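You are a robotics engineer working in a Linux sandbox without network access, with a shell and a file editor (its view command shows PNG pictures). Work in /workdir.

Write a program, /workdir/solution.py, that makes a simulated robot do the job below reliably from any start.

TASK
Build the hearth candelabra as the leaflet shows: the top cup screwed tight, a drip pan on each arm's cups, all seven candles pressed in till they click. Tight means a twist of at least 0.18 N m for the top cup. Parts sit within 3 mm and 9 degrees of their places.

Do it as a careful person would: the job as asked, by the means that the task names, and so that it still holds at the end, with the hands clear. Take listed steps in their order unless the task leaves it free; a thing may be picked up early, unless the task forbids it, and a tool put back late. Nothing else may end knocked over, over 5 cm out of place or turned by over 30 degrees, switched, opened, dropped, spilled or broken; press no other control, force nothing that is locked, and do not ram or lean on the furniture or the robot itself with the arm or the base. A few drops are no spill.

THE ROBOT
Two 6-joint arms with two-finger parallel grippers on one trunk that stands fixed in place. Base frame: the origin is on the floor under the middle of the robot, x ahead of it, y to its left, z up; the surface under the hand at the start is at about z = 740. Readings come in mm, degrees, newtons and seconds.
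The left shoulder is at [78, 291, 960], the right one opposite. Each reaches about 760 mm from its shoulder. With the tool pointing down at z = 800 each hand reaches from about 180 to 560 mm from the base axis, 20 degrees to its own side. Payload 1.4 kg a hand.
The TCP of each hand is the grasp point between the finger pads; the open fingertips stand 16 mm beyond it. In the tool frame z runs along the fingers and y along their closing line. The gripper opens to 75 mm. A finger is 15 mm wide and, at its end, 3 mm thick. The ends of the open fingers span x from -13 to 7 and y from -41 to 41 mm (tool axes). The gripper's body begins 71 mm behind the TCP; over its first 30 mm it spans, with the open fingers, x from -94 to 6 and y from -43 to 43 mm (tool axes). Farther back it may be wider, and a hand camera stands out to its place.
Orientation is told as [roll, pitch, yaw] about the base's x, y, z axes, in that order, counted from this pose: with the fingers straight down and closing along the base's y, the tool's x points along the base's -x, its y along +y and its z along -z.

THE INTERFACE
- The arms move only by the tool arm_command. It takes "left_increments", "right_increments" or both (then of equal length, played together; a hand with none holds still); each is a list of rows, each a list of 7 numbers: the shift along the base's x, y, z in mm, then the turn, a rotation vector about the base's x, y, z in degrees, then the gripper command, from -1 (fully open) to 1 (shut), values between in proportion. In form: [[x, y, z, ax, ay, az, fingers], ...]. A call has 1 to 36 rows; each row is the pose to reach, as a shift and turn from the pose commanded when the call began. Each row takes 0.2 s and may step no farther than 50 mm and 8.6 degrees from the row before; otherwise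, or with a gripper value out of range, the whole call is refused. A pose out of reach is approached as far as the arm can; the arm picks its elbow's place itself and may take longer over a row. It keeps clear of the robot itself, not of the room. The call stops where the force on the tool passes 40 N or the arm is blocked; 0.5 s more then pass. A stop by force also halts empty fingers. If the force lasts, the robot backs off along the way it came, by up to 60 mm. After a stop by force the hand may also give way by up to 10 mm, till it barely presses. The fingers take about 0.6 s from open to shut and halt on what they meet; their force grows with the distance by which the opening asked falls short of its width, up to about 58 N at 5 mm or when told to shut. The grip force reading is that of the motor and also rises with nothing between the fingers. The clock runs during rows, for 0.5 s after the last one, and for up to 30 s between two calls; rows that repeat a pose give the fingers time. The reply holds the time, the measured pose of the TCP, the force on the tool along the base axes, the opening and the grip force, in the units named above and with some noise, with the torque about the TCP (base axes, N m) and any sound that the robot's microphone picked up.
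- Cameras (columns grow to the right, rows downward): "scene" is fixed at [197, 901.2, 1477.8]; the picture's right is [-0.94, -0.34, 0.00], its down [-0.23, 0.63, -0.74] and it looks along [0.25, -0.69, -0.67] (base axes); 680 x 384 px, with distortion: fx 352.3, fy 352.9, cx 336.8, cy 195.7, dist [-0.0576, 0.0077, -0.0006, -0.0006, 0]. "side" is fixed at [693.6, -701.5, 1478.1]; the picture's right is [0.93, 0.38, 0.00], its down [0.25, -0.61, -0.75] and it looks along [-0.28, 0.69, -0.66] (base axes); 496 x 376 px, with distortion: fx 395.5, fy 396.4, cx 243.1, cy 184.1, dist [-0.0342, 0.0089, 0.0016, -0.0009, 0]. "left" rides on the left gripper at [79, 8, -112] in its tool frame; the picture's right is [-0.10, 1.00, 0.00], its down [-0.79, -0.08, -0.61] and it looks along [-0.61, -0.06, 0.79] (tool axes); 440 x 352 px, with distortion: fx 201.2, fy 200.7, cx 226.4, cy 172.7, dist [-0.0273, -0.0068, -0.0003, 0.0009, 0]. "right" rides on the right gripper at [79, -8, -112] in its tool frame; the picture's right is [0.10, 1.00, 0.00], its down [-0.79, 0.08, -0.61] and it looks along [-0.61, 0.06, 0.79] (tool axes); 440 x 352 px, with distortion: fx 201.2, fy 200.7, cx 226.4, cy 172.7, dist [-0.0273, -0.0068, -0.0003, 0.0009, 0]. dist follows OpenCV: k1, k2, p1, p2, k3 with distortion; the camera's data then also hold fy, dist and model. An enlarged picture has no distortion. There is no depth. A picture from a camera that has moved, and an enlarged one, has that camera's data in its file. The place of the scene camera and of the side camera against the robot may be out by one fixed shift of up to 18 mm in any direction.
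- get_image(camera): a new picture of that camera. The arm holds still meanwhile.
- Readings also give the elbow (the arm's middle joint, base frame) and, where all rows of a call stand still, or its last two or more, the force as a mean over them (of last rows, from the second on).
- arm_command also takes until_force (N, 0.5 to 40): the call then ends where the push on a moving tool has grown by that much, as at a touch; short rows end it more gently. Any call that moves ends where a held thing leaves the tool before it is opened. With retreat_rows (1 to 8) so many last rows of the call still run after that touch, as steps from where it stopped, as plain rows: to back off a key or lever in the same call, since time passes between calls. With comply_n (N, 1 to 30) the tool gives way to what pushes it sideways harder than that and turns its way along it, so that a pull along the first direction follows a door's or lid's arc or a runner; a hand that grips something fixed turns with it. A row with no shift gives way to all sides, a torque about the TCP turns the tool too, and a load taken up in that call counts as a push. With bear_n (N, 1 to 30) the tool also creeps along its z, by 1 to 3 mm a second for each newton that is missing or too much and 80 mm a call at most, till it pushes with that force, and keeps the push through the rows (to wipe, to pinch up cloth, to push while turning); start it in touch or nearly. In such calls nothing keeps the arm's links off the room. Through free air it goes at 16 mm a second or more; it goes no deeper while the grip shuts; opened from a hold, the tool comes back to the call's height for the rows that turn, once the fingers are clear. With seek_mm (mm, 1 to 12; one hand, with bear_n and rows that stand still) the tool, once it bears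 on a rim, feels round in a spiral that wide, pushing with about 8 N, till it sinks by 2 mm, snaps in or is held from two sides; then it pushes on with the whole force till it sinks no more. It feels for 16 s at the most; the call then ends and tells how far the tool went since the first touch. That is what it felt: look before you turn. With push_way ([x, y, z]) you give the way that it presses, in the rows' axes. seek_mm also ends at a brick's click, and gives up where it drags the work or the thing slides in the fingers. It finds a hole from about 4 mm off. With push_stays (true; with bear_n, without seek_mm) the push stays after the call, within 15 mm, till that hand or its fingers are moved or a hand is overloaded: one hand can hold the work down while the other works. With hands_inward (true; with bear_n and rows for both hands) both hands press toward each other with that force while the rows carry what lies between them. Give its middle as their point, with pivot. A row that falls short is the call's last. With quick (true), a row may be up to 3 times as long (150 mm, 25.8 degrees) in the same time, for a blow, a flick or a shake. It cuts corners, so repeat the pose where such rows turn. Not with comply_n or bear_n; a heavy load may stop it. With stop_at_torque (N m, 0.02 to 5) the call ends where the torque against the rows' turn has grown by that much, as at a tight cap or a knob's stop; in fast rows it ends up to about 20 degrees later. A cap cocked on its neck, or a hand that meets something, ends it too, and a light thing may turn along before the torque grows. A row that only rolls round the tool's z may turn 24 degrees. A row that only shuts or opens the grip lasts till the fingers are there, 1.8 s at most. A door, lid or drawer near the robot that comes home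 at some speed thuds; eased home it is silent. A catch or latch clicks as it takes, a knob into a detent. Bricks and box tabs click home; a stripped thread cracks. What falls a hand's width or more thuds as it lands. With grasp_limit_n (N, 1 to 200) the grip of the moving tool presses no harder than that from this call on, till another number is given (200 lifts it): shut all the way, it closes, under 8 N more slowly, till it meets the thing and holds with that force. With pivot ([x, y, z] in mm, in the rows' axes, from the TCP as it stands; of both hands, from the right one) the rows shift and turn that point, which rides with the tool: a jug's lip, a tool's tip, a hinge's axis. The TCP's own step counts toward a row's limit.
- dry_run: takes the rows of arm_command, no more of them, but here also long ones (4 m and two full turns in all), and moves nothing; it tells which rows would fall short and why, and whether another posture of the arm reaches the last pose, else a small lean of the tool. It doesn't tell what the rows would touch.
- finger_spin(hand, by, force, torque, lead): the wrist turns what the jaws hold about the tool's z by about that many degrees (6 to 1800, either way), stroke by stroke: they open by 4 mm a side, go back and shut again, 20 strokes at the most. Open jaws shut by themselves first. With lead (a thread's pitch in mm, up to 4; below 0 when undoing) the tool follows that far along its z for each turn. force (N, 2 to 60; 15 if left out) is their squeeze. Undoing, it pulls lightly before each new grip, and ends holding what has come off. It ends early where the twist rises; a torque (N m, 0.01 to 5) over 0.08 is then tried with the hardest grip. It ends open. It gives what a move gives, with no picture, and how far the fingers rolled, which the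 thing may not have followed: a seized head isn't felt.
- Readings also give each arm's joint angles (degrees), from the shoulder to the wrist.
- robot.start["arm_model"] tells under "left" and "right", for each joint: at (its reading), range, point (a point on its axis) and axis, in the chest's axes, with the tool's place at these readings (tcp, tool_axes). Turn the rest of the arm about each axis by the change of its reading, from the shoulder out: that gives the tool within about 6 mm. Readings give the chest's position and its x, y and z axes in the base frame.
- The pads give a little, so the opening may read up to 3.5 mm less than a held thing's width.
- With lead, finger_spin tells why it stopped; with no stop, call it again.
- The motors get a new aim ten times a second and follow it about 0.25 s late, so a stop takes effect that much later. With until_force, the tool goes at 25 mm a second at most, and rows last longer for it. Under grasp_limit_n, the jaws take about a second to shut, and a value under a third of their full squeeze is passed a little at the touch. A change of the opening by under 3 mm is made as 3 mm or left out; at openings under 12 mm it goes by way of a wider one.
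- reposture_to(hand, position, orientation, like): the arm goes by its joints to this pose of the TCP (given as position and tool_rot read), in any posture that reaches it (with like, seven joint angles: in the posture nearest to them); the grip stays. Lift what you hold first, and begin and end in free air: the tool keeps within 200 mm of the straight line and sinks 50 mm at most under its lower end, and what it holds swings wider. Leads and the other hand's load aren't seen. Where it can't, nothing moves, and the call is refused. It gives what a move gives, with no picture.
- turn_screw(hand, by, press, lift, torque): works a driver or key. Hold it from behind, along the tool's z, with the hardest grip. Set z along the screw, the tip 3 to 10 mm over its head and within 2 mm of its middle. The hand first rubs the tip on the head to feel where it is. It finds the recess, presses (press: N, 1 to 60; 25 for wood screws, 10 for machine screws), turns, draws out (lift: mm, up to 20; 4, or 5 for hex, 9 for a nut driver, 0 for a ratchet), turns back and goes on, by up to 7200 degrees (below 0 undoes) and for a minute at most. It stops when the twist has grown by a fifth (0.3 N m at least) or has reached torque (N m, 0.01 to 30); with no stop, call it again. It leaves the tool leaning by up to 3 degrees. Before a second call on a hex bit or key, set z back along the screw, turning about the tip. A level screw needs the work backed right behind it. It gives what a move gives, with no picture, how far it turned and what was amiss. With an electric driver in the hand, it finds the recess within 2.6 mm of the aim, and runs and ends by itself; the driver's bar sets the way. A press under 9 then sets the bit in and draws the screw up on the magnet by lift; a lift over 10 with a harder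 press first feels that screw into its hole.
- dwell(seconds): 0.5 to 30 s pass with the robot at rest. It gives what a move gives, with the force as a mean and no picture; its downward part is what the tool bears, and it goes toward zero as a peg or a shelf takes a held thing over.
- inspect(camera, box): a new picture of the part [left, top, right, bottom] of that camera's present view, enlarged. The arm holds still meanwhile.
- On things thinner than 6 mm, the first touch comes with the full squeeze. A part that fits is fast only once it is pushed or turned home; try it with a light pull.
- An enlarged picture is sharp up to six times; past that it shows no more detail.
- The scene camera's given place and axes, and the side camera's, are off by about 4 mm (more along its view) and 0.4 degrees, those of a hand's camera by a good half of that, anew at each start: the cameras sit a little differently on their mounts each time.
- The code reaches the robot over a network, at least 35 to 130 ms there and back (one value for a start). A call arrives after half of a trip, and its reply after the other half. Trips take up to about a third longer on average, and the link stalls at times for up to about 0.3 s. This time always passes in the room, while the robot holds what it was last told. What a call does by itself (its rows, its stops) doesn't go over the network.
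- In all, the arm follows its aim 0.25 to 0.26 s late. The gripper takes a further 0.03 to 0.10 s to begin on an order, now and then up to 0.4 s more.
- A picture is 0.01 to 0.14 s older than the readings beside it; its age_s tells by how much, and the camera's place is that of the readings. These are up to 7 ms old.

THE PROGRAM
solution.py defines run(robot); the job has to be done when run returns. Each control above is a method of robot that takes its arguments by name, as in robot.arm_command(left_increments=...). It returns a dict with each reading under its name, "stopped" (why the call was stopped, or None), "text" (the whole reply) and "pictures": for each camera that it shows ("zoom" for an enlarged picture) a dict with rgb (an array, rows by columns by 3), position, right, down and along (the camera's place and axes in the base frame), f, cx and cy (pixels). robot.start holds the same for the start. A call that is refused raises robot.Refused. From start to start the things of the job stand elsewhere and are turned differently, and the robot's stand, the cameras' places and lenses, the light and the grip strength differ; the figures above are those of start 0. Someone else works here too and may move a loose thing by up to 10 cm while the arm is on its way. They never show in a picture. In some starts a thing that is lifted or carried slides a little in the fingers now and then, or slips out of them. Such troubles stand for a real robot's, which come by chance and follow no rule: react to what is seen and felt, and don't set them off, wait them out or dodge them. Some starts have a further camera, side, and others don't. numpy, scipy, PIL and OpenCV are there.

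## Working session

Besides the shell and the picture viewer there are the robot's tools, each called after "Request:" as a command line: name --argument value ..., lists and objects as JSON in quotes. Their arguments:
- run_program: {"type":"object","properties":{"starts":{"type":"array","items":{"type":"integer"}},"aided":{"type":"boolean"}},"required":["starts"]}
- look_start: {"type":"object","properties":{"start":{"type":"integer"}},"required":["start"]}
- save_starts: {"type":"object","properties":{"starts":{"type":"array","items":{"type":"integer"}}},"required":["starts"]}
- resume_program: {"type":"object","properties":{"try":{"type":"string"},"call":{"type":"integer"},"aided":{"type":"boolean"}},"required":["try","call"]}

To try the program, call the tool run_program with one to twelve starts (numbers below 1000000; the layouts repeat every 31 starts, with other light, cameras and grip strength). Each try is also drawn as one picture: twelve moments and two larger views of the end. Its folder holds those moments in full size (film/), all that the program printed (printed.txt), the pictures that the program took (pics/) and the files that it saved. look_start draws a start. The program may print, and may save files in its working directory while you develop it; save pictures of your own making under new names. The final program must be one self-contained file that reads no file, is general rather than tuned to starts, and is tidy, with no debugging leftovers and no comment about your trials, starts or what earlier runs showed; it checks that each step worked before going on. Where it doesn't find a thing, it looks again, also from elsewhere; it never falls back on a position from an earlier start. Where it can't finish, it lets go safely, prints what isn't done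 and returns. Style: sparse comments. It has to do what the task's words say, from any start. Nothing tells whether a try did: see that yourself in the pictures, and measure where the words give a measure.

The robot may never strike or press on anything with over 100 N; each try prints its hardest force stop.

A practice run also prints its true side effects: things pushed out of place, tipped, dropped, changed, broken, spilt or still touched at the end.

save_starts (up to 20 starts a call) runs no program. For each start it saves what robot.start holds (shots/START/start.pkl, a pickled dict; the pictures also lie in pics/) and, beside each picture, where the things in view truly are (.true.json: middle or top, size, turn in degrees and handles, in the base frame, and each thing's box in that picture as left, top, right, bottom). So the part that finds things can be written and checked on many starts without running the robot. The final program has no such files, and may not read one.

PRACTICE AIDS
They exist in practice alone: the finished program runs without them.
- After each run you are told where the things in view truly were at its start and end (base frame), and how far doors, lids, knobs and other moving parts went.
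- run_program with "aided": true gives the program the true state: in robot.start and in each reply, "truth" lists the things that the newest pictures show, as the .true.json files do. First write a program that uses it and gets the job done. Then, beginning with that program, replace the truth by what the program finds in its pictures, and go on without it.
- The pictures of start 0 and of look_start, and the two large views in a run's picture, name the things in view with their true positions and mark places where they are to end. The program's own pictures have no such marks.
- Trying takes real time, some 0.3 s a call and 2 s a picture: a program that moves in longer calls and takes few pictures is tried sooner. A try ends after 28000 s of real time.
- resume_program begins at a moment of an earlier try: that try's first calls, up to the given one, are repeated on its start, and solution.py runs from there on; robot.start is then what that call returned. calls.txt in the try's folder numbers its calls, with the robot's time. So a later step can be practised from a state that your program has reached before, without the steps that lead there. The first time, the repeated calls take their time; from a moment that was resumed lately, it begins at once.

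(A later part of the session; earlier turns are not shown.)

```bash
cd /workdir && cat src/i_scan.py src/j_handle.py
```

```text
# ---------------------------------------------------------------- finding things on the table

COLOURS = {"wood": [RACK], "brass": [FOOT, *ARMS, CUP, PAN, SLEEVE], "pale": [CANDLE]}
AREAS = {"wood": (3000, 40000), "brass": (200, 9000), "pale": (250, 5000)}
# From where to look: the bearing (outward) and distance from the shoulder, the height, the tool's turn and its lean.
OUTLOOKS = [(20, 340, 1050, 0, 15), (0, 340, 980, 40, 0), (-30, 300, 980, 75, -15), (-30, 260, 980, 30, 0),
            (-30, 460, 980, -40, 15), (30, 380, 1020, 40, 15), (-5, 440, 1000, 0, 15), (-45, 300, 980, 10, 0),
            (-25, 500, 1030, 0, 30), (15, 220, 980, 0, 0), (5, 460, 1010, -25, 25), (-20, 380, 1100, 0, 30)]


def in_sight(hand, pic, kind, T):
    """The share of a thing that is in the picture and not behind the gripper."""
    points = apply(T, kind.skin)
    return np.mean(pic.sees(points) & ~hidden(points, pic.eye, gripper_solids(round(hand.width)), hand.pose))


def resting_poses(kind, tilt, pic, pixel):
    """A thing's poses, all round, with its most striking spot on a pixel."""
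    period = 360 if tilt == 90 or kind in ARMS else 360 // len(kind.spins)
    for yaw in (0,) if kind.round and tilt != 90 else range(0, period, 10):
        T = resting(kind, pose((0, 0, 0), about("z", yaw) @ about("y", tilt)))
        spot = apply(T, kind.spot)
        yield shifted(T, pic.on_level(pixel, spot[2]) - spot)


def agreement(pic, mask, kind, T, blockers):
    """How well the patches of a colour and the thing's parts of that colour cover each other."""
    model, shown = cover(pic, [(kind.patches, T)]), mask.astype(np.uint8)
    cv2.drawContours(shown, cv2.findContours(shown, cv2.RETR_EXTERNAL, cv2.CHAIN_APPROX_SIMPLE)[0], -1, 1, -1)
    near = morph(model, cv2.MORPH_DILATE, min(8 * pic.scale(T[:3, 3]), 30)) & ~cover(pic, blockers)
    return (near & model & (shown > 0)).sum() / ((near & (model | (shown > 0))).sum() + 1)


def best_match(bench, hand, pic, colour, choices):
    """The (kind, fit) that explains a picture best among choices of (kind, poses), or None."""
    blockers, masks = bench.blockers(hand, pic), colour_masks(pic, hand.table_tint)
    mask = ~masks["table"] if colour == "wood" else masks[colour]
    rough = [(*found, kind) for kind, poses in choices
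             for found in search(pic, kind.solids, poses, 60 if kind is RACK else 15, blockers, 3)[:1]]
    best, most = None, 0
    for _, T, kind in sorted(rough, key=lambda item: -item[0])[:4]:
        spread = bench.belief.spread(hand.camera.errors(apply(T, kind.spot))) + np.diag(vec(4, 4, 0, 0, 0, 4) ** 2)
        fit = locate(pic, kind.solids, T, kind.spot, spread, blockers, kind.round, 10)
        agreed = agreement(pic, mask, kind, fit.T, blockers)
        say("    match", kind.name, round(T[2, 2]), _, fit.support, agreed)
        if fit.support > 0.42 and agreed > 0.45 and fit.support + agreed > most:
            best, most = (kind, fit), fit.support + agreed
    return best


def identify(bench, hand, wide, pixel, colour):
    """Looks closely at a patch of colour, and adds the thing that it turns out to be."""
    pic = hand.zoom([wide.on_level(pixel, TABLE + 20)], 150 if colour == "wood" else 65)
    kinds = [kind for kind in COLOURS[colour] if kind not in ARMS[1:]]
    match = pic and best_match(bench, hand, pic, colour, [(kind, list(resting_poses(kind, tilt, wide, pixel)))
                                                          for kind in kinds for tilt in kind.tilts])
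    if match and match[0] in ARMS:
        cup = match[1].T @ pose(match[0].spot)
        choices = [(kind, cup @ spun((-4, -2, 0, 2, 4)) @ pose(-kind.spot)) for kind in ARMS]
        choices = [(kind, poses) for kind, poses in choices if in_sight(hand, wide, kind, poses[2]) > 0.85]
        pic = choices and hand.zoom(apply(choices[0][1][2], choices[0][0].skin), 15)
        match = pic and best_match(bench, hand, pic, colour, choices)
    if not match or match[0] not in bench.missing() or in_sight(hand, wide, match[0], match[1].T) < 0.6:
        return
    kind, fit = match
    thing = bench.add(kind, resting(kind, fit.T), sigma=ON_TABLE * [5, 5, 1, 1, 1, 3])
    if not bench.believe(pic, against(thing, hand.camera, apply(thing.pose, kind.spot)), thing.pose, kind.spot, fit):
        bench.forget(thing)
    elif kind is RACK:
        count_candles(bench, hand, thing)
    say("  found", kind.name, thing in bench.things, thing.middle)


def count_candles(bench, hand, rack):
    eye = apply(inv(rack.pose), hand.camera.pose[:3, 3])
    for hole in sorted(RACK_HOLES, key=lambda hole: np.linalg.norm(hole - eye)):
        T = rack.pose @ pose(hole)
        if CANDLE in bench.missing() and all(apart(t.pose, T) > 15 for t in bench.things):
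            candle = bench.add(CANDLE, T, rack, SEATED)
            if not bench.measure(hand, candle, least=0.55):
                bench.forget(candle)


def scan(bench, hand):
    """Takes a wide picture, forgets the things that are gone from it and looks for those that are missing."""
    pic = hand.view()
    gripper = morph(cover(pic, bench.blockers(hand, pic)[:1]), cv2.MORPH_DILATE, 4)
    if hand.table_tint is None:
        x, y, _ = np.moveaxis(pic.on_level(np.dstack(np.indices(gripper.shape)[::-1]), TABLE), 2, 0)
        hand.table_tint = np.median(tints(pic)[~gripper & (np.abs(x - 450) < 150) & (np.abs(y) < 450)], 0)
    masks = colour_masks(pic, hand.table_tint)
    table = morph(masks["table"], cv2.MORPH_OPEN, 2) & ~gripper
    for thing in [t for t in bench.things if t.parent is None and in_sight(hand, pic, t.kind, t.pose) > 0.6]:
        if deviation(bench.belief.spread(against(thing, hand.camera, thing.middle))) > 3:
            bench.measure(hand, thing)
            pic.T = hand.camera.pose
        own = cover(pic, [(thing.kind.solids, thing.pose)]) & ~gripper
        if (own & table).sum() > 0.7 * own.sum() and not any(t.seat for t in bench.things if t.root is thing):
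            bench.forget(thing)
    for rack in bench.of(RACK):
        if in_sight(hand, pic, RACK, raised(rack.pose, 70)) > 0.6:
            count_candles(bench, hand, rack)
    inside, cut = filled(pic, [b for b in blobs(table) if len(b) > 400][:1]), gripper.copy()
    cut[[0, -1]] = cut[:, [0, -1]] = True
    for colour, kinds in COLOURS.items():
        mask = morph(masks[colour], cv2.MORPH_CLOSE, 8 if colour == "wood" else 1)
        for blob in blobs(mask & ~morph(cover(pic, bench.blockers(hand, pic)), cv2.MORPH_DILATE, 3)):
            area = len(blob) / pic.scale(pic.on_level(blob.mean(0), TABLE)) ** 2
            if (set(kinds) & bench.missing() and AREAS[colour][0] < area < AREAS[colour][1]
                    and share(inside, blob) > 0.4 and share(cut, blob) < 0.01
                    and share(cover(pic, bench.blockers(hand, pic)[1:]), blob) < 0.5):
                say("  seed", colour, pic.on_level(blob.mean(0), TABLE + 15), area)
                identify(bench, hand, pic, blob.mean(0), colour)
                pic.T = hand.camera.pose
    if deviation(bench.belief.spread(hand.camera.errors(pic.on_level(pic.centre, TABLE)))) < 12:
        return [(pic, table, masks["pale"] & ~gripper)]
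    return []


def chart(bench, views):
    """Finds the table's edges, and puts up sloping walls where something pale, like the leaflet, stands at its back."""
    cells = np.dstack([*np.meshgrid(np.arange(100, 900, 10), np.arange(-900, 1000, 10)), np.full((190, 80), TABLE)])
    table, blocked = np.zeros((2, 190, 80), bool)
    for pic, table_pixels, pale in views:
        known = morph(cover(pic, [(t.kind.solids, t.pose) for t in bench.things]), cv2.MORPH_DILATE, 8)
        for grid, mask in ((table, table_pixels), (blocked, morph(pale & ~known, cv2.MORPH_OPEN, 2))):
            grid |= pic.sees(cells) & (sample(mask.astype(np.float32), pic.project(cells)) > 0.9)
    if not blobs(table):
        raise Trouble("the table isn't found")
    columns, rows = blobs(table)[0].T
    bench.table_edges = ConvexHull(cells[rows, columns, :2]).equations
    behind = cells[morph(blocked & ~table, cv2.MORPH_OPEN, 1) & (cells[..., 0] > 600)]
    for y in range(-600, 801, 50):
        strip = behind[np.abs(behind[:, 1] - y) <= 25, 0]
        if len(strip):
            bench.walls.append((pose((strip.min(), y, TABLE), about("y", 20)) @ pose((150, 0, 0)), vec(150, 25, 260), 0.0))


def look_from(bench, hand, outlook):
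    azimuth, radius, height, yaw, lean = outlook
    p = shoulder(hand.side) * [1, 1, 0] + radius * heading(azimuth * SIDE[hand.side]) + height * UP
    T = tool_pose(p, (azimuth + yaw) * SIDE[hand.side], lean)
    bench.park(bench.other(hand))
    if not bench.is_free(hand, T, 25):
        return []
    hand.opening = 75.0
    bench.travel(hand, T)
    return scan(bench, hand)


def survey(bench, hands):
    """Looks from one place after another as long as something is missing; the first time it also charts the table."""
    first, views = bench.table_edges is None, []
    for batch in (OUTLOOKS[:4], OUTLOOKS[4:8], OUTLOOKS[8:]):
        for hand, outlook in itertools.product(hands, batch):
            if bench.missing() or first and outlook in OUTLOOKS[:4]:
                views += look_from(bench, hand, outlook)
    if first:
        chart(bench, views)


def look_round(bench, thing, loose):
    """Measures a thing from other places, till it is seen."""
    skin, options = apply(thing.pose, thing.kind.skin), []
    for hand, yaw, lean in itertools.product(bench.hands, (0, -40, 40), (0, 20, 40, 60)):
        T = tool_pose(thing.middle, bearing(thing.middle - shoulder(hand.side)) + yaw, lean) @ pose((-30, 0, -130))
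        if bench.is_free(hand, T, 25):
            eye = apply(T, hand.camera.T[:3, 3])
            behind = [hidden(skin, eye, t.kind.solids, t.pose) for t in bench.things if t is not thing]
            options.append((np.any(behind, 0).mean() + 0.1 * (hand is not bench.hands[0]), hand, T))
    for _, hand, T in sorted(options, key=lambda option: option[0])[:3]:
        bench.park(bench.other(hand))
        bench.travel(hand, T)
        if bench.measure(hand, thing, loose):
            return True
    return False
# ---------------------------------------------------------------- taking and putting down

def grip(bench, thing, plan):
    """Shuts the fingers on a thing, after a close look at it."""
    hand, width, name = plan.hand, plan.grasp.width, thing.kind.name
    thing.tries.append((hand, plan.take[:3, :3]))
    bench.park(bench.other(hand))
    hold, rise = inv(thing.pose @ plan.spin) @ plan.take, hover_over(thing, plan.take)
    hand.opening = width + FINGER_ROOM
    bench.travel(hand, raised(plan.take, rise))
    bench.belief.doubt(thing.root, ON_TABLE * [0.2, 0.2, 0, 0, 0, 0.3], 1.0)
    if not bench.measure(hand, thing, {thing.root: SHIFTED}):
        if thing.seat is None and not any(t.seat for t in bench.things if t.root is thing):
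            bench.forget(thing)
        raise Trouble(f"the {name} isn't where it was")
    T = thing.pose @ plan.spin @ hold
    if apart(T, plan.take) > 12 or np.linalg.norm(twist_to(T, np.zeros(3), plan.take)[3:]) > 8:
        raise Trouble(f"the {name} has moved")
    hand.reach(raised(T, rise - 8), 3)
    hand.reach(T, 2, 4)
    hand.fingers(0, grasp_limit_n=200)
    if not width - 5 < hand.width < width + 3:
        hand.fingers(width + FINGER_ROOM)
        raise Trouble(f"the {name} isn't in the fingers")
    bench.attach(thing, thing.pose @ plan.spin, hand, IN_HAND)
    thing.T[1, 3] -= apply(thing.T, thing.kind.middle)[1]
    hand.held, hand.held_width, hand.heard = thing, width, ""


def pick(bench, thing, plan):
    grip(bench, thing, plan)
    thing.seat = None
    plan.hand.slide(raised(plan.hand.pose, 40), 5)
    bench.measure(plan.hand, thing, {thing: SLID})


def carry(bench, hand, target):
    """Takes the held thing to hover over the place that suits the hand best, and gives that place."""
    thing = hand.held
    merits = bench.puts(hand, target, inv(thing.T), hand.held_width, bench.space())
    if merits.max() == -np.inf:
        raise Trouble(f"the {thing.kind.name} can't be put down as it is held")
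    place = target.places[merits.argmax()]
    bench.travel(hand, target.frame @ at_height(place, target.hover) @ inv(thing.T))
    return place


def look_at_held(bench, hand):
    bench.belief.doubt(hand.held, IN_HAND / 3, 1.0)
    return bench.measure(hand, hand.held, {hand.held: SLID})


def let_go(bench, hand, T, parent=None, sigma=ON_TABLE):
    thing, hand.held = hand.held, None
    bench.attach(thing, T, parent, sigma)
    hand.send([hand.q] * 3)
    hand.fingers(hand.held_width + FINGER_ROOM)


def set_down(bench, hand, target):
    thing = hand.held
    place = carry(bench, hand, target)
    look_at_held(bench, hand)
    hand.reach(raised(place, 12) @ inv(thing.T), 2.5)
    hand.reach(raised(place, -1.5) @ inv(thing.T), 3, 3)
    let_go(bench, hand, resting(thing.kind, thing.pose))
    hand.slide(raised(hand.pose, hover_over(thing, hand.pose)))
    if not bench.measure(hand, thing, {thing: SHIFTED}):
        bench.forget(thing)
        raise Trouble(f"the {thing.kind.name} isn't where it was put")


def move(bench, thing, target):
    plan = bench.plan(thing, target)
    if plan is None:
        raise Trouble(f"the {thing.kind.name} can't be moved")
    say("MOVE", thing.kind.name, thing.middle, "to", target.places[0, :3, 3], plan.hand.side, plan.merit, plan.grasp.cost)
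    pick(bench, thing, plan)
    set_down(bench, plan.hand, target)
    thing.tries.clear()
```

```bash
cd /workdir && cat src/h_bench.py src/e_belief.py
```

```text
# ---------------------------------------------------------------- what is on the table, and how to get at it

# Doubts about a pose: three shifts and three turns, in the axes of what it rests on.
ON_TABLE = vec(10, 10, 0.15, 0.1, 0.1, 5)
IN_HAND = vec(2, 0.5, 2, 1.5, 3, 1.5)
SEATED = vec(0.5, 0.5, 0.5, 1.2, 1.2, 2)
SHIFTED = vec(12, 12, 0, 0, 0, 10)
MOVED = vec(40, 40, 0, 0, 0, 15)
SLID = vec(7, 0.5, 7, 4, 10, 4)
PERCHED = vec(1, 1, 15, 3, 3, 4)
FINGER_ROOM = 16.0

Plan = collections.namedtuple("Plan", "merit hand grasp spin take")


class Target:
    """Poses, on a holder or on the table, where a thing may be let go; it comes down to them from the height `hover`."""

    def __init__(self, holder, places, hover, costs=0.0):
        self.holder, self.hover = holder, hover
        self.costs = np.broadcast_to(costs, places.shape[:-2]).ravel()
        self.places = places.reshape(-1, 4, 4)

    @property
    def frame(self):
        return self.holder.pose if self.holder else np.eye(4)


def at_height(T, z):
    return raised(T, z - T[2, 3])


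def hover_over(thing, T):
    """How far above a grasp the fingertips are clear of the thing."""
    return np.maximum(apply(thing.pose, thing.kind.skin)[:, 2].max() - T[..., 2, 3] + 24, 40)


def resting(kind, T):
    """The pose in which a part comes to rest on the table when it is let go at T."""
    axis = T[:3, 2]
    level = UP * np.sign(axis[2]) if abs(axis[2]) > 0.7 else unit(axis * [1, 1, 0])
    T = displaced(T, kind.middle, np.r_[0, 0, 0, rotvec_of(align(axis, level))])
    return raised(T, TABLE - apply(T, kind.skin)[:, 2].min())


def against(frame, other, point):
    """How the errors of each block move a point of one frame against another frame."""
    return frame.errors(point) + [(block, -J) for block, J in other.errors(point)]


class Bench:
    """Both hands and what is known of the things on the table."""

    def __init__(self, robot):
        self.belief = Belief()
        self.hands = [Hand(robot, self.belief, side) for side in SIDE]
        self.things, self.walls, self.table_edges = [], [], None

    def add(self, kind, T, parent=None, sigma=ON_TABLE):
        self.things.append(Thing(kind))
        self.attach(self.things[-1], T, parent, sigma)
        return self.things[-1]

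    def attach(self, thing, T, parent=None, sigma=ON_TABLE):
        thing.T, thing.parent = T if parent is None else inv(parent.pose) @ T, parent
        self.belief.doubt(thing, sigma)

    def forget(self, thing):
        self.things = [t for t in self.things if t is not thing and t.root is not thing]

    def of(self, kind):
        return [t for t in self.things if t.kind is kind]

    def missing(self):
        return {kind for kind, count in INVENTORY.items() if len(self.of(kind)) < count}

    def other(self, hand):
        return self.hands[hand is self.hands[0]]

    def space(self, without=(), other=None, ghosts=()):
        extra = list(self.walls)
        if other:
            balls = other.spheres(other.q, other.width)
            balls = np.r_[balls[balls[:, 3] > 20], [[*apply(other.pose, (-35, 0, -35)), 68]]]
            extra += [(pose(b[:3]), vec(0, 0, b[3]), b[3]) for b in balls]
        return Space([t for t in self.things if t.parent not in self.hands and t not in without] + list(ghosts), extra)

    def on_table(self, points, margin):
        return (np.asarray(points)[..., :2] @ self.table_edges[:, :2].T + self.table_edges[:, 2]).max() < -margin

    # -- seeing

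    def blockers(self, hand, pic, thing=None):
        near = [t for t in self.things if t is not thing and pic.sees(apply(t.pose, t.kind.skin), -20).any()]
        return [(gripper_solids(round(hand.width)), hand.pose)] + [(t.kind.solids, t.pose) for t in near]

    def believe(self, pic, terms, T, pivot, fit):
        ray = apply(T, pivot) - pic.eye
        floor = np.diag(vec(0.1, 0.1, 0.1, 0.25, 0.25, 0.25) ** 2)
        floor[:3, :3] += np.outer(ray, ray) * max(0.003, 0.9 / fit.count) ** 2
        information = np.linalg.solve(np.eye(6) + fit.information @ floor, fit.information)
        return self.belief.update(terms, twist_to(T, pivot, fit.T), information, gate=45)

    def sight(self, hand, thing, skin, loose):
        """Fits a thing to a close picture of a piece of its skin; gives the support and a call that takes the fit in."""
        T, pivot = thing.pose, (skin.min(0) + skin.max(0)) / 2
        terms = against(thing, hand.camera, apply(T, pivot))
        spread = self.belief.spread(terms) + sum(J * loose.get(block, 0) ** 2 @ J.T for block, J in terms)
        pic = hand.zoom(apply(T, skin), 3 + 2 * deviation(spread))
        if pic is None:
            return 0.0, None
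        fit = locate(pic, thing.kind.solids, T, pivot, spread, self.blockers(hand, pic, thing), thing.kind.round)
        return fit.support, functools.partial(self.believe, pic, terms, T, pivot, fit)

    def measure(self, hand, thing, loose=None, around=None, least=0.45):
        """Looks closely at a thing, or at the piece of it round a point of its own; False if it isn't there.

        After a poor fit it looks again, with the doubts of `loose` about blocks that may have moved."""
        skin = thing.kind.skin
        if around is not None:
            skin = skin[np.linalg.norm(skin - around, axis=1) < 45]
        support, accept = self.sight(hand, thing, skin, {})
        if support > 0.62:
            if accept():
                return True
            support = 0.0
        if accept and loose:
            better, accept_better = self.sight(hand, thing, skin, loose)
            if better > max(support, least) + 0.06:
                for block, sigma in loose.items():
                    self.belief.doubt(block, sigma, 1.0)
                return accept_better()
        return support > least and accept()

    def calibrate(self, hand):
        """Finds the camera's place on the gripper from the outline of the open fingers."""
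        T, pivot = hand.pose, vec(0, 0, 0)
        terms = against(hand, hand.camera, T[:3, 3])
        pic = hand.zoom(apply(T, [(6, -42, 16), (6, 42, 16), (6, -50, -25), (6, 50, -25)]), 4)
        fit = locate(pic, gripper_solids(75), T, pivot, self.belief.spread(terms))
        return fit.support > 0.5 and self.believe(pic, terms, T, pivot, fit)

    # -- moving

    def is_free(self, hand, T, margin):
        q = hand.joints(T)
        return joint_margin(q) > 1 and self.space(other=self.other(hand)).clearance(hand.spheres(q, 75)) > margin

    def travel(self, hand, T, margin=25.0):
        goal = hand.joints(T)
        if joint_margin(goal) < 0:
            raise Trouble("a pose is out of reach")
        for room in (margin, margin / 2):
            nodes = route(hand, goal, self.space(other=self.other(hand)), room)
            if nodes is not None:
                break
        else:
            raise Trouble("there is no free way")
        path = []
        for a, b in zip(nodes, nodes[1:]):
            steps = between(a, b, 30)
            path += [(a + steps[0]) / 2] + steps[:-1] + [b + (a - b) / len(steps) * k for k in (0.5, 0.15, 0)]
        hand.bias *= 0.5
        hand.follow(path)
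        hand.resync()

    def park(self, hand):
        T = tool_pose((250, 520 * SIDE[hand.side], TABLE + 250), 35 * SIDE[hand.side], 15)
        if apart(hand.pose, T) > 40:
            self.travel(hand, T)

    # -- planning

    def merits(self, hand, poses, rises, width, space):
        """How good each tool pose is to come down to from so far above; zero at best."""
        q = hand.joints(raised(poses[:, None], np.reshape(rises, (-1, 1)) * [0, 0.5, 1]))
        margin, merits = joint_margin(q).min(1), np.full(len(poses), -np.inf)
        k = np.flatnonzero(margin > 3)
        if len(k):
            gap = space.clearance(hand.spheres(q[k], width + FINGER_ROOM)).min(1)
            merit = np.minimum(margin[k] / 12, 1) + 2 * np.sqrt(np.clip(gap / 10, 0, 1)) - 3
            merits[k] = np.where(gap > 2.5, merit - np.abs(q[k, 0, 4:]) @ [0.003, 0.001], -np.inf)
        return merits

    def takes(self, hand, thing, grasp, space):
        """The tool's poses for a grasp at each spin of the part, kept clear of the table, and their merits."""
        poses = thing.pose @ thing.kind.spins @ grasp.pose
        tips = apply(poses, gripper_spheres(hand.side, round(grasp.width + FINGER_ROOM))[:12, :3])[..., 2].min(1)
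        lacks = np.maximum(TABLE + 2.5 - tips, 0)
        merits = self.merits(hand, raised(poses, lacks), hover_over(thing, poses), grasp.width, space)
        for tried, R in thing.tries:
            merits -= (tried is hand) * ((poses[:, :3, :3] * R).sum((1, 2)) > 2.9)
        return raised(poses, lacks), np.where(lacks < 5, merits, -np.inf)

    def puts(self, hand, target, grip, width, space):
        rises = target.hover - target.places[:, 2, 3]
        return self.merits(hand, target.frame @ target.places @ grip, rises, width, space) - target.costs

    def plan(self, thing, target=None, ghosts=(), without=(), slack=0.3):
        """The best way to take a thing, so that it can be let down at the target if there is one; or None."""
        best = Plan(-np.inf, None, None, None, None)
        here, there = self.space(without, ghosts=ghosts), self.space([thing, *without], ghosts=ghosts)
        for grasp, hand in itertools.product(thing.kind.grasps, self.hands):
            if best.hand and best.merit > -grasp.cost - slack:
                break
            poses, merits = self.takes(hand, thing, grasp, here)
            k = merits.argmax()
            merit = merits[k] - grasp.cost
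            if target and merit > best.merit:
                merit += self.puts(hand, target, inv(thing.pose @ thing.kind.spins[k]) @ poses[k], grasp.width, there).max()
            if merit > best.merit:
                best = Plan(merit, hand, grasp, thing.kind.spins[k], poses[k])
        return best if best.hand else None
# ---------------------------------------------------------------- where things and hands really are

class Offsets:
    """Six estimated joint angles."""

    def __init__(self):
        self.value = np.zeros(6)

    def correct(self, error):
        self.value = self.value + error


class Frame:
    """An estimated pose T on a parent (a frame or a hand); its errors are a shift and a turn in the parent's axes."""

    def __init__(self, T, parent=None):
        self.T, self.parent = T, parent

    @property
    def pose(self):
        return self.T if self.parent is None else self.parent.pose @ self.T

    def correct(self, error):
        self.T = pose(self.T[:3, 3] + error[:3], turn(error[3:]) @ self.T[:3, :3])

    def errors(self, point):
        """How the errors of each block shift and turn a point that rides on this frame."""
        R = np.eye(3) if self.parent is None else self.parent.pose[:3, :3]
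        own = np.c_[np.r_[R, np.zeros((3, 3))], twists(self.pose[:3, 3], R.T, point)]
        return [(self, own)] + (self.parent.errors(point) if self.parent else [])


class Thing(Frame):
    """A part; `seat` is where it was put in the candelabra, and `home` tells that it sits there as it should.

    `tries` lists the hands and tool turns with which it was taken up since it was last put down well."""

    def __init__(self, kind, T=np.eye(4)):
        super().__init__(T)
        self.kind, self.seat, self.home, self.tries = kind, None, False, []

    @property
    def middle(self):
        return apply(self.pose, self.kind.middle)

    @property
    def root(self):
        return self.parent.root if isinstance(self.parent, Thing) else self

    @property
    def upright(self):
        return self.pose[2, 2] > 0.95


def twists(origins, axes, point):
    """How a point shifts and turns for each degree about each of the axes."""
    return np.r_[np.radians(np.cross(axes, point - origins)).T, axes.T]


class Belief:
    """A Kalman filter over blocks of six numbers, each an Offsets or a Frame."""

    def __init__(self):
        self.blocks, self.covariance = [], np.zeros((0, 0))

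    def span(self, block):
        if block not in self.blocks:
            self.blocks.append(block)
            self.covariance = np.pad(self.covariance, (0, 6))
        first = 6 * self.blocks.index(block)
        return slice(first, first + 6)

    def doubt(self, block, sigma, keep=0.0):
        """Keeps only a share of what is known about a block, and adds fresh doubt."""
        span, keep = self.span(block), np.broadcast_to(keep, 6)
        self.covariance[span] *= keep[:, None]
        self.covariance[:, span] *= keep
        self.covariance[span, span] += np.diag(np.broadcast_to(sigma, 6) ** 2.0)

    def matrix(self, terms):
        spans = [self.span(block) for block, _ in terms]
        H = np.zeros((6, len(self.covariance)))
        for span, (_, J) in zip(spans, terms):
            H[:, span] += J
        return H

    def spread(self, terms):
        H = self.matrix(terms)
        return H @ self.covariance @ H.T

    def update(self, terms, innovation, information, gate=np.inf):
        """Takes a measurement in, unless it is more surprising than `gate` allows."""
        H = self.matrix(terms)
        across = self.covariance @ H.T
        weight = np.linalg.solve(information @ H @ across + np.eye(6), information)
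        if innovation @ weight @ innovation > gate:
            return False
        self.covariance -= across @ weight @ across.T
        self.covariance = (self.covariance + self.covariance.T) / 2
        for block, error in zip(self.blocks, (across @ weight @ innovation).reshape(-1, 6)):
            block.correct(error)
        return True
```

```bash
cd /workdir && cat src/l_build.py
```

```text
# ---------------------------------------------------------------- putting parts together

THREAD_START, PITCH, CUP_GRIP, STROKE = 169.5, 1.25, 37.0, 113.0
TIGHT_READING = 0.48


def target_of(bench, seat):
    """A ring may drop the last bit down the rod; the top cup is set on the start of its thread."""
    holder = bench.of(seat.holder)[0]
    if seat.kind is CUP:
        return Target(holder, pose((0, 0, THREAD_START)) @ CUP.spins, ROD_TOP + 14)
    drops = vec(0, *(drop for drop in (15, 30, 45) if seat.holder is FOOT and seat.z + drop < 140))
    return Target(holder, raised(place_of(seat), drops)[:, None] @ seat.kind.spins, seat.mouth + 14, drops[:, None] / 15)


def look_at_seat(bench, hand, seat):
    holder = bench.of(seat.holder)[0]
    return bench.measure(hand, holder, {holder.root: SHIFTED}, None if seat.holder is FOOT else vec(seat.x, 0, seat.mouth))


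def aim(bench, hand, seat, hover):
    """Brings the held thing to a pose over its holder, by looking at both; False if the holder isn't seen."""
    thing, holder = hand.held, bench.of(seat.holder)[0]
    bench.belief.doubt(holder, vec(0.3, 0.3, 0.15, 0.15, 0.15, 0.8), 1.0)
    for attempt in range(7):
        look_at_held(bench, hand)
        if not look_at_seat(bench, hand, seat):
            return False
        error = twist_to(holder.pose @ hover, np.zeros(3), thing.pose)
        say("  aim", error, np.sqrt(bench.belief.spread(against(thing, holder, thing.pose[:3, 3])).diagonal()))
        if np.linalg.norm(error[:2]) < seat.tolerance * (1 + attempt / 8) and np.linalg.norm(error[3:]) < 1.5 and attempt:
            break
        if np.linalg.norm(error[:2]) > 10:
            hand.slide(holder.pose @ raised(hover, 8) @ inv(thing.T))
        hand.settle(holder.pose @ hover @ inv(thing.T), seat.tolerance, 1 + (attempt > 1))
    return True


def find_foot(bench, hand):
    """Looks widely for the foot; a bare one that has been moved is to be placed anew."""
    foot = bench.of(FOOT)[0]
    before, bare = foot.pose, not any(t.seat for t in bench.things)
    hand.slide(raised(hand.pose, 50))
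    if not bench.measure(hand, foot, {foot: MOVED}) and not look_round(bench, foot, {foot: MOVED}):
        if bare:
            bench.forget(foot)
        raise Trouble("the foot isn't where it was")
    if bare and apart(foot.pose, before) > 15:
        foot.home = False
        raise Trouble("the foot has moved")


def descend(bench, hand, seat, place):
    """Slides the held thing down to its place, in stages; False if it meets something on the way."""
    thing, holder = hand.held, bench.of(seat.holder)[0]

    def height():
        return (inv(holder.pose) @ thing.pose)[2, 3]

    bottom = place[2, 3] - (5 if seat.kind is CUP else 2)
    for z in sorted({max(seat.mouth - depth, bottom) for depth in (10, 31, np.inf)}, reverse=True):
        T = holder.pose @ at_height(place, z) @ inv(thing.T)
        hand.slide(T, 1.5 if z > seat.mouth - 15 else 3.5)
        if height() > max(z + 5, place[2, 3] + 3):
            hand.settle(T, 2, 1)
        say("  stage", z, height())
        if height() > z + 7:
            return False
    if seat.kind is CUP:
        bench.belief.doubt(hand.play, 2 * PLAY, 1.0)
        look_at_seat(bench, hand, seat)
        say("  cup", height())
    return height() < place[2, 3] + (2.3 if seat.kind is CUP else 5)


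def insert(bench, hand, seat):
    target = target_of(bench, seat)
    for _ in range(3):
        place = carry(bench, hand, target)
        if not aim(bench, hand, seat, at_height(place, seat.mouth + 6)):
            find_foot(bench, hand)
        elif descend(bench, hand, seat, place):
            return place
        else:
            hand.slide(target.frame @ at_height(place, target.hover) @ inv(hand.held.T), 4)
    raise Trouble(f"the {seat.name} doesn't go on")


def press(hand, T):
    """Pushes the held candle down at a tool pose, harder and harder, till it clicks."""
    q = hand.joints(T)
    for force in range(6, 29, 2):
        if "snap" in hand.heard:
            break
        hand.send([q + k * SHAKE for k in swings(0.6, 0.4, 2)] + [q] * 2, push=force)
        say("  push", force, hand.reply[hand.side + "_contact_force"], twist_to(T, np.zeros(3), hand.pose))
    hand.send([q] * 2)


def roll_to(hand, foot, z, angle, step, **options):
    """Rolls the upright tool round the rod to an angle, counted from the arm's plane; False where the torque stops it."""
    out = bearing(foot.pose[:3, 3] - shoulder(hand.side))
    now = wrap(bearing(-hand.pose[:3, 0]) - out)
    angles = np.linspace(now, angle, int(abs(angle - now) / step) + 2)[1:]
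    return hand.follow(hand.joints(tool_pose(apply(foot.pose, (0, 0, z)), out + angles, 0)), **options)


def stroke(hand, foot, z, start, **options):
    """Grips the cup lightly at one angle and turns it to the opposite one; False where the torque stops that."""
    roll_to(hand, foot, z, start, 14)
    hand.fingers(0, grasp_limit_n=20)
    free = hand.width > 20 and roll_to(hand, foot, z - np.sign(start), -start, 12, **options)
    say("  stroke", free, z, hand.width, hand.reply[hand.side + "_wrist_torque"], hand.reply[hand.side + "_contact_force"])
    hand.fingers(54)
    return free


def tighten(hand, foot, z):
    """Turns the cup on by small steps with the hardest grip; False if it still turns freely."""
    roll_to(hand, foot, z, 40, 14)
    hand.resync()
    hand.reach(pose(apply(foot.pose, (0, 0, z)), hand.pose[:3, :3]), 1.5)
    hand.fingers(0, grasp_limit_n=200)
    T, twist = hand.pose, 0.0
    for angle in np.arange(3, 46, 1.5):
        hand.send([hand.joints(pose(T[:3, 3], about("z", -angle) @ T[:3, :3]))] * 2)
        twist = hand.reply[hand.side + "_wrist_torque"][2]
        say("  twist", angle, twist, twist_to(T, np.zeros(3), hand.pose)[5])
        if twist > TIGHT_READING:
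            break
    hand.send([hand.q] * 2)
    hand.fingers(54)
    return twist > TIGHT_READING


def screw_on(bench, cup):
    """Runs the cup down its thread, stroke by stroke with a light grip, and tightens it."""
    foot = cup.parent
    hand = bench.hands[spans(foot.middle).argmin()]

    def grip_height():
        bench.belief.doubt(cup, SEATED * [0.3, 0.3, 4, 0.3, 0.3, 0], 1.0)
        if not (look_at_seat(bench, hand, cup.seat) and bench.measure(hand, cup, {cup: PERCHED})):
            hand.slide(raised(hand.pose, 20))
            confirm(bench, hand, cup)
        say("  cup height", cup.T[:3, 3], cup.T[2, 2])
        return cup.T[2, 3] + CUP_GRIP

    bench.park(bench.other(hand))
    hand.opening = 54.0
    over = tool_pose(apply(cup.pose, (0, 0, CUP_GRIP)), bearing(foot.middle - shoulder(hand.side)) + 105, 0)
    bench.travel(hand, raised(over, 30))
    z = grip_height()
    hand.reach(pose(apply(foot.pose, (0, 0, z)), over[:3, :3]), 1.5)
    z = grip_height()
    for _ in range(20):
        free = stroke(hand, foot, z, STROKE, stop_at_torque=0.12)
        z = max(z - PITCH * 2 * STROKE / 360, cup.seat.z + CUP_GRIP) if free else grip_height()
        if not free and z > cup.seat.z + CUP_GRIP + 3:
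            stroke(hand, foot, z, -STROKE)
        elif not free and tighten(hand, foot, z):
            bench.attach(cup, foot.pose @ place_of(cup.seat), foot, SEATED * [1, 1, 6, 1, 1, 1])
            hand.slide(raised(hand.pose, 30))
            cup.home = confirm(bench, hand, cup)
            break
    if not cup.home:
        raise Trouble("the top cup doesn't get tight")


def confirm(bench, hand, thing):
    """Looks whether a part that was let go sits in its place."""
    seat = thing.seat
    if not bench.measure(hand, thing, {thing: PERCHED}) and not look_round(bench, thing, {thing: PERCHED}):
        bench.forget(thing)
        raise Trouble(f"the {seat.name} isn't on the candelabra")
    off = thing.T[:3, 3] - place_of(seat)[:3, 3]
    say("  seated", seat.name, off, thing.T[2, 2])
    return np.linalg.norm(off) < 3 and thing.T[2, 2] > math.cos(math.radians(7))


def release(bench, hand, seat, place):
    """Lets the held part go at its seat and lifts the hand off it. A candle has to have clicked; the cup is still loose."""
    thing, holder = hand.held, bench.of(seat.holder)[0]
    thing.seat, thing.home = seat, seat.kind is CANDLE and "snap" in hand.heard
    let_go(bench, hand, holder.pose @ at_height(place, THREAD_START if seat.kind is CUP else seat.z), holder, SEATED)
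    hand.slide(raised(hand.pose, max(seat.mouth + 14 - place[2, 3], hover_over(thing, hand.pose))))
    if thing.home:
        bench.measure(hand, thing)
    elif confirm(bench, hand, thing) and seat.kind not in (CUP, CANDLE):
        thing.home = True
    elif seat.kind is not CUP:
        raise Trouble(f"the {seat.name} isn't home")


def choose(bench, seat):
    """The part that is best brought to a seat and the plan for it; where none can be, something is shifted first."""
    target, ghosts = target_of(bench, seat), ghosts_at(bench.of(FOOT)[0].pose)

    def is_handy(thing):
        plan = bench.plan(thing, target)
        return plan is not None and plan.merit > (-1.5 - len(thing.tries) if seat.kind is CUP else -np.inf)

    for _ in range(8):
        parts = [t for t in bench.of(seat.kind) if t.seat is None]
        plans = [(bench.plan(t, target), t) for t in parts]
        best = max(((plan, t) for plan, t in plans if plan), key=lambda item: item[0].merit, default=None)
        if best and is_handy(best[1]):
            return best
        stops = ((t, next_stop(bench, t, functools.partial(is_handy, t), ghosts)) for t in parts)
        thing, stop = next(((t, stop) for t, stop in stops if stop), (None, None))
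        if stop:
            move(bench, thing, stop)
        elif best:
            return best
        elif not any(clear_way(bench, t, ghosts) for t in parts):
            break
    raise Trouble(f"no {seat.kind.name} can be brought to its place")


def nearest_place(target, thing):
    return min(target.places, key=lambda T: np.linalg.norm(twist_to(target.frame @ T, np.zeros(3), thing.pose)))


def fit_part(bench, seat):
    """Brings a part to its seat, or takes hold of the one that is there but isn't home, and puts it home."""
    target = target_of(bench, seat)
    thing = next((t for t in bench.things if t.seat is seat), None)
    if thing is None:
        plan, thing = choose(bench, seat)
        say("FIT", seat.name, thing.middle, plan.hand.side, plan.merit, plan.grasp.cost)
        pick(bench, thing, plan)
        place = insert(bench, plan.hand, seat)
    elif seat.kind is CUP:
        return screw_on(bench, thing)
    else:
        plan = bench.plan(thing, target)
        say("REFIT", seat.name, thing.T[:3, 3])
        if plan is None:
            raise Trouble(f"the {seat.name} isn't home and can't be reached")
        grip(bench, thing, plan)
        place = nearest_place(target, thing)
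        plan.hand.settle(target.frame @ place @ inv(thing.T), 2, 1)
    if seat.kind is CANDLE:
        press(plan.hand, target.frame @ place @ inv(thing.T))
    release(bench, plan.hand, seat, place)


# ---------------------------------------------------------------- the job

def undone(bench):
    return [seat for seat in SEATS if not any(t.seat is seat and t.home for t in bench.things)]


def put_aside(bench, hand):
    thing = hand.held
    thing.seat = None
    look_at_held(bench, hand)
    ghosts = [g for foot in bench.of(FOOT) if foot.home for g in ghosts_at(foot.pose)]
    for tilt in thing.kind.tilts:
        for _, stop in stops_for(bench, thing, ghosts, tilt):
            if bench.puts(hand, stop, inv(thing.T), hand.held_width, bench.space()).max() > -np.inf:
                return set_down(bench, hand, stop)
    raise Trouble(f"there is no place for the {thing.kind.name}")


def free_hand(bench, hand):
    """Gets a hand empty and away from the things; a part that is in its seat, or may have fallen into it, is left there."""
    thing, seat = hand.held, [*undone(bench), SEATS[-1]][0]
    if thing and thing.kind is seat.kind and bench.of(FOOT):
        target = target_of(bench, seat)
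        place, local = nearest_place(target, thing), inv(target.frame) @ thing.pose
        if np.linalg.norm((local - place)[:2, 3]) < 8 and (hand.dropped or local[2, 3] < seat.mouth - 3):
            return release(bench, hand, seat, at_height(place, local[2, 3]))
    if hand.dropped:
        bench.forget(thing)
        hand.held = None
    if bench.space().clearance(hand.spheres(hand.q, hand.width)) < 15 or hand.held:
        if not hand.held:
            hand.fingers(max(hand.opening, hand.held_width + FINGER_ROOM))
        hand.slide(raised(hand.pose, 40))
    if hand.held:
        put_aside(bench, hand)


def next_step(bench):
    if bench.missing():
        hands = sorted(bench.hands, key=lambda hand: -hand.reply["t"])
        if bench.table_edges is not None:
            if bench.is_free(hands[0], hands[0].pose, 10):
                hands[0].fingers(75)
            scan(bench, hands[0])
        survey(bench, hands)
    if FOOT in bench.missing() or RACK in bench.missing():
        raise Trouble("the foot or the rack isn't found")
    if not bench.of(FOOT)[0].home:
        place_foot(bench)
    else:
        fit_part(bench, undone(bench)[0])


def run(robot):
    bench = Bench(robot)
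    for hand in bench.hands:
        bench.calibrate(hand)
    work(bench)


def work(bench):
    failures, trouble, robot = 0, None, bench.hands[0].robot
    while undone(bench) and failures < 8:
        try:
            for hand in bench.hands if failures else ():
                free_hand(bench, hand)
            if undone(bench):
                next_step(bench)
            failures = 0
            snap(bench)
        except (Trouble, robot.Refused) as error:
            failures, trouble = failures + 1, error
            say("TROUBLE", error)
    for tidy, hand in itertools.product([free_hand, Bench.park] if failures else [Bench.park], bench.hands):
        with contextlib.suppress(Trouble, robot.Refused):
            tidy(bench, hand)
    if undone(bench):
        print(f"Stopped: {trouble}. Not done: {', '.join(seat.name for seat in undone(bench))}.")
    else:
        print("The candelabra is built.")
```

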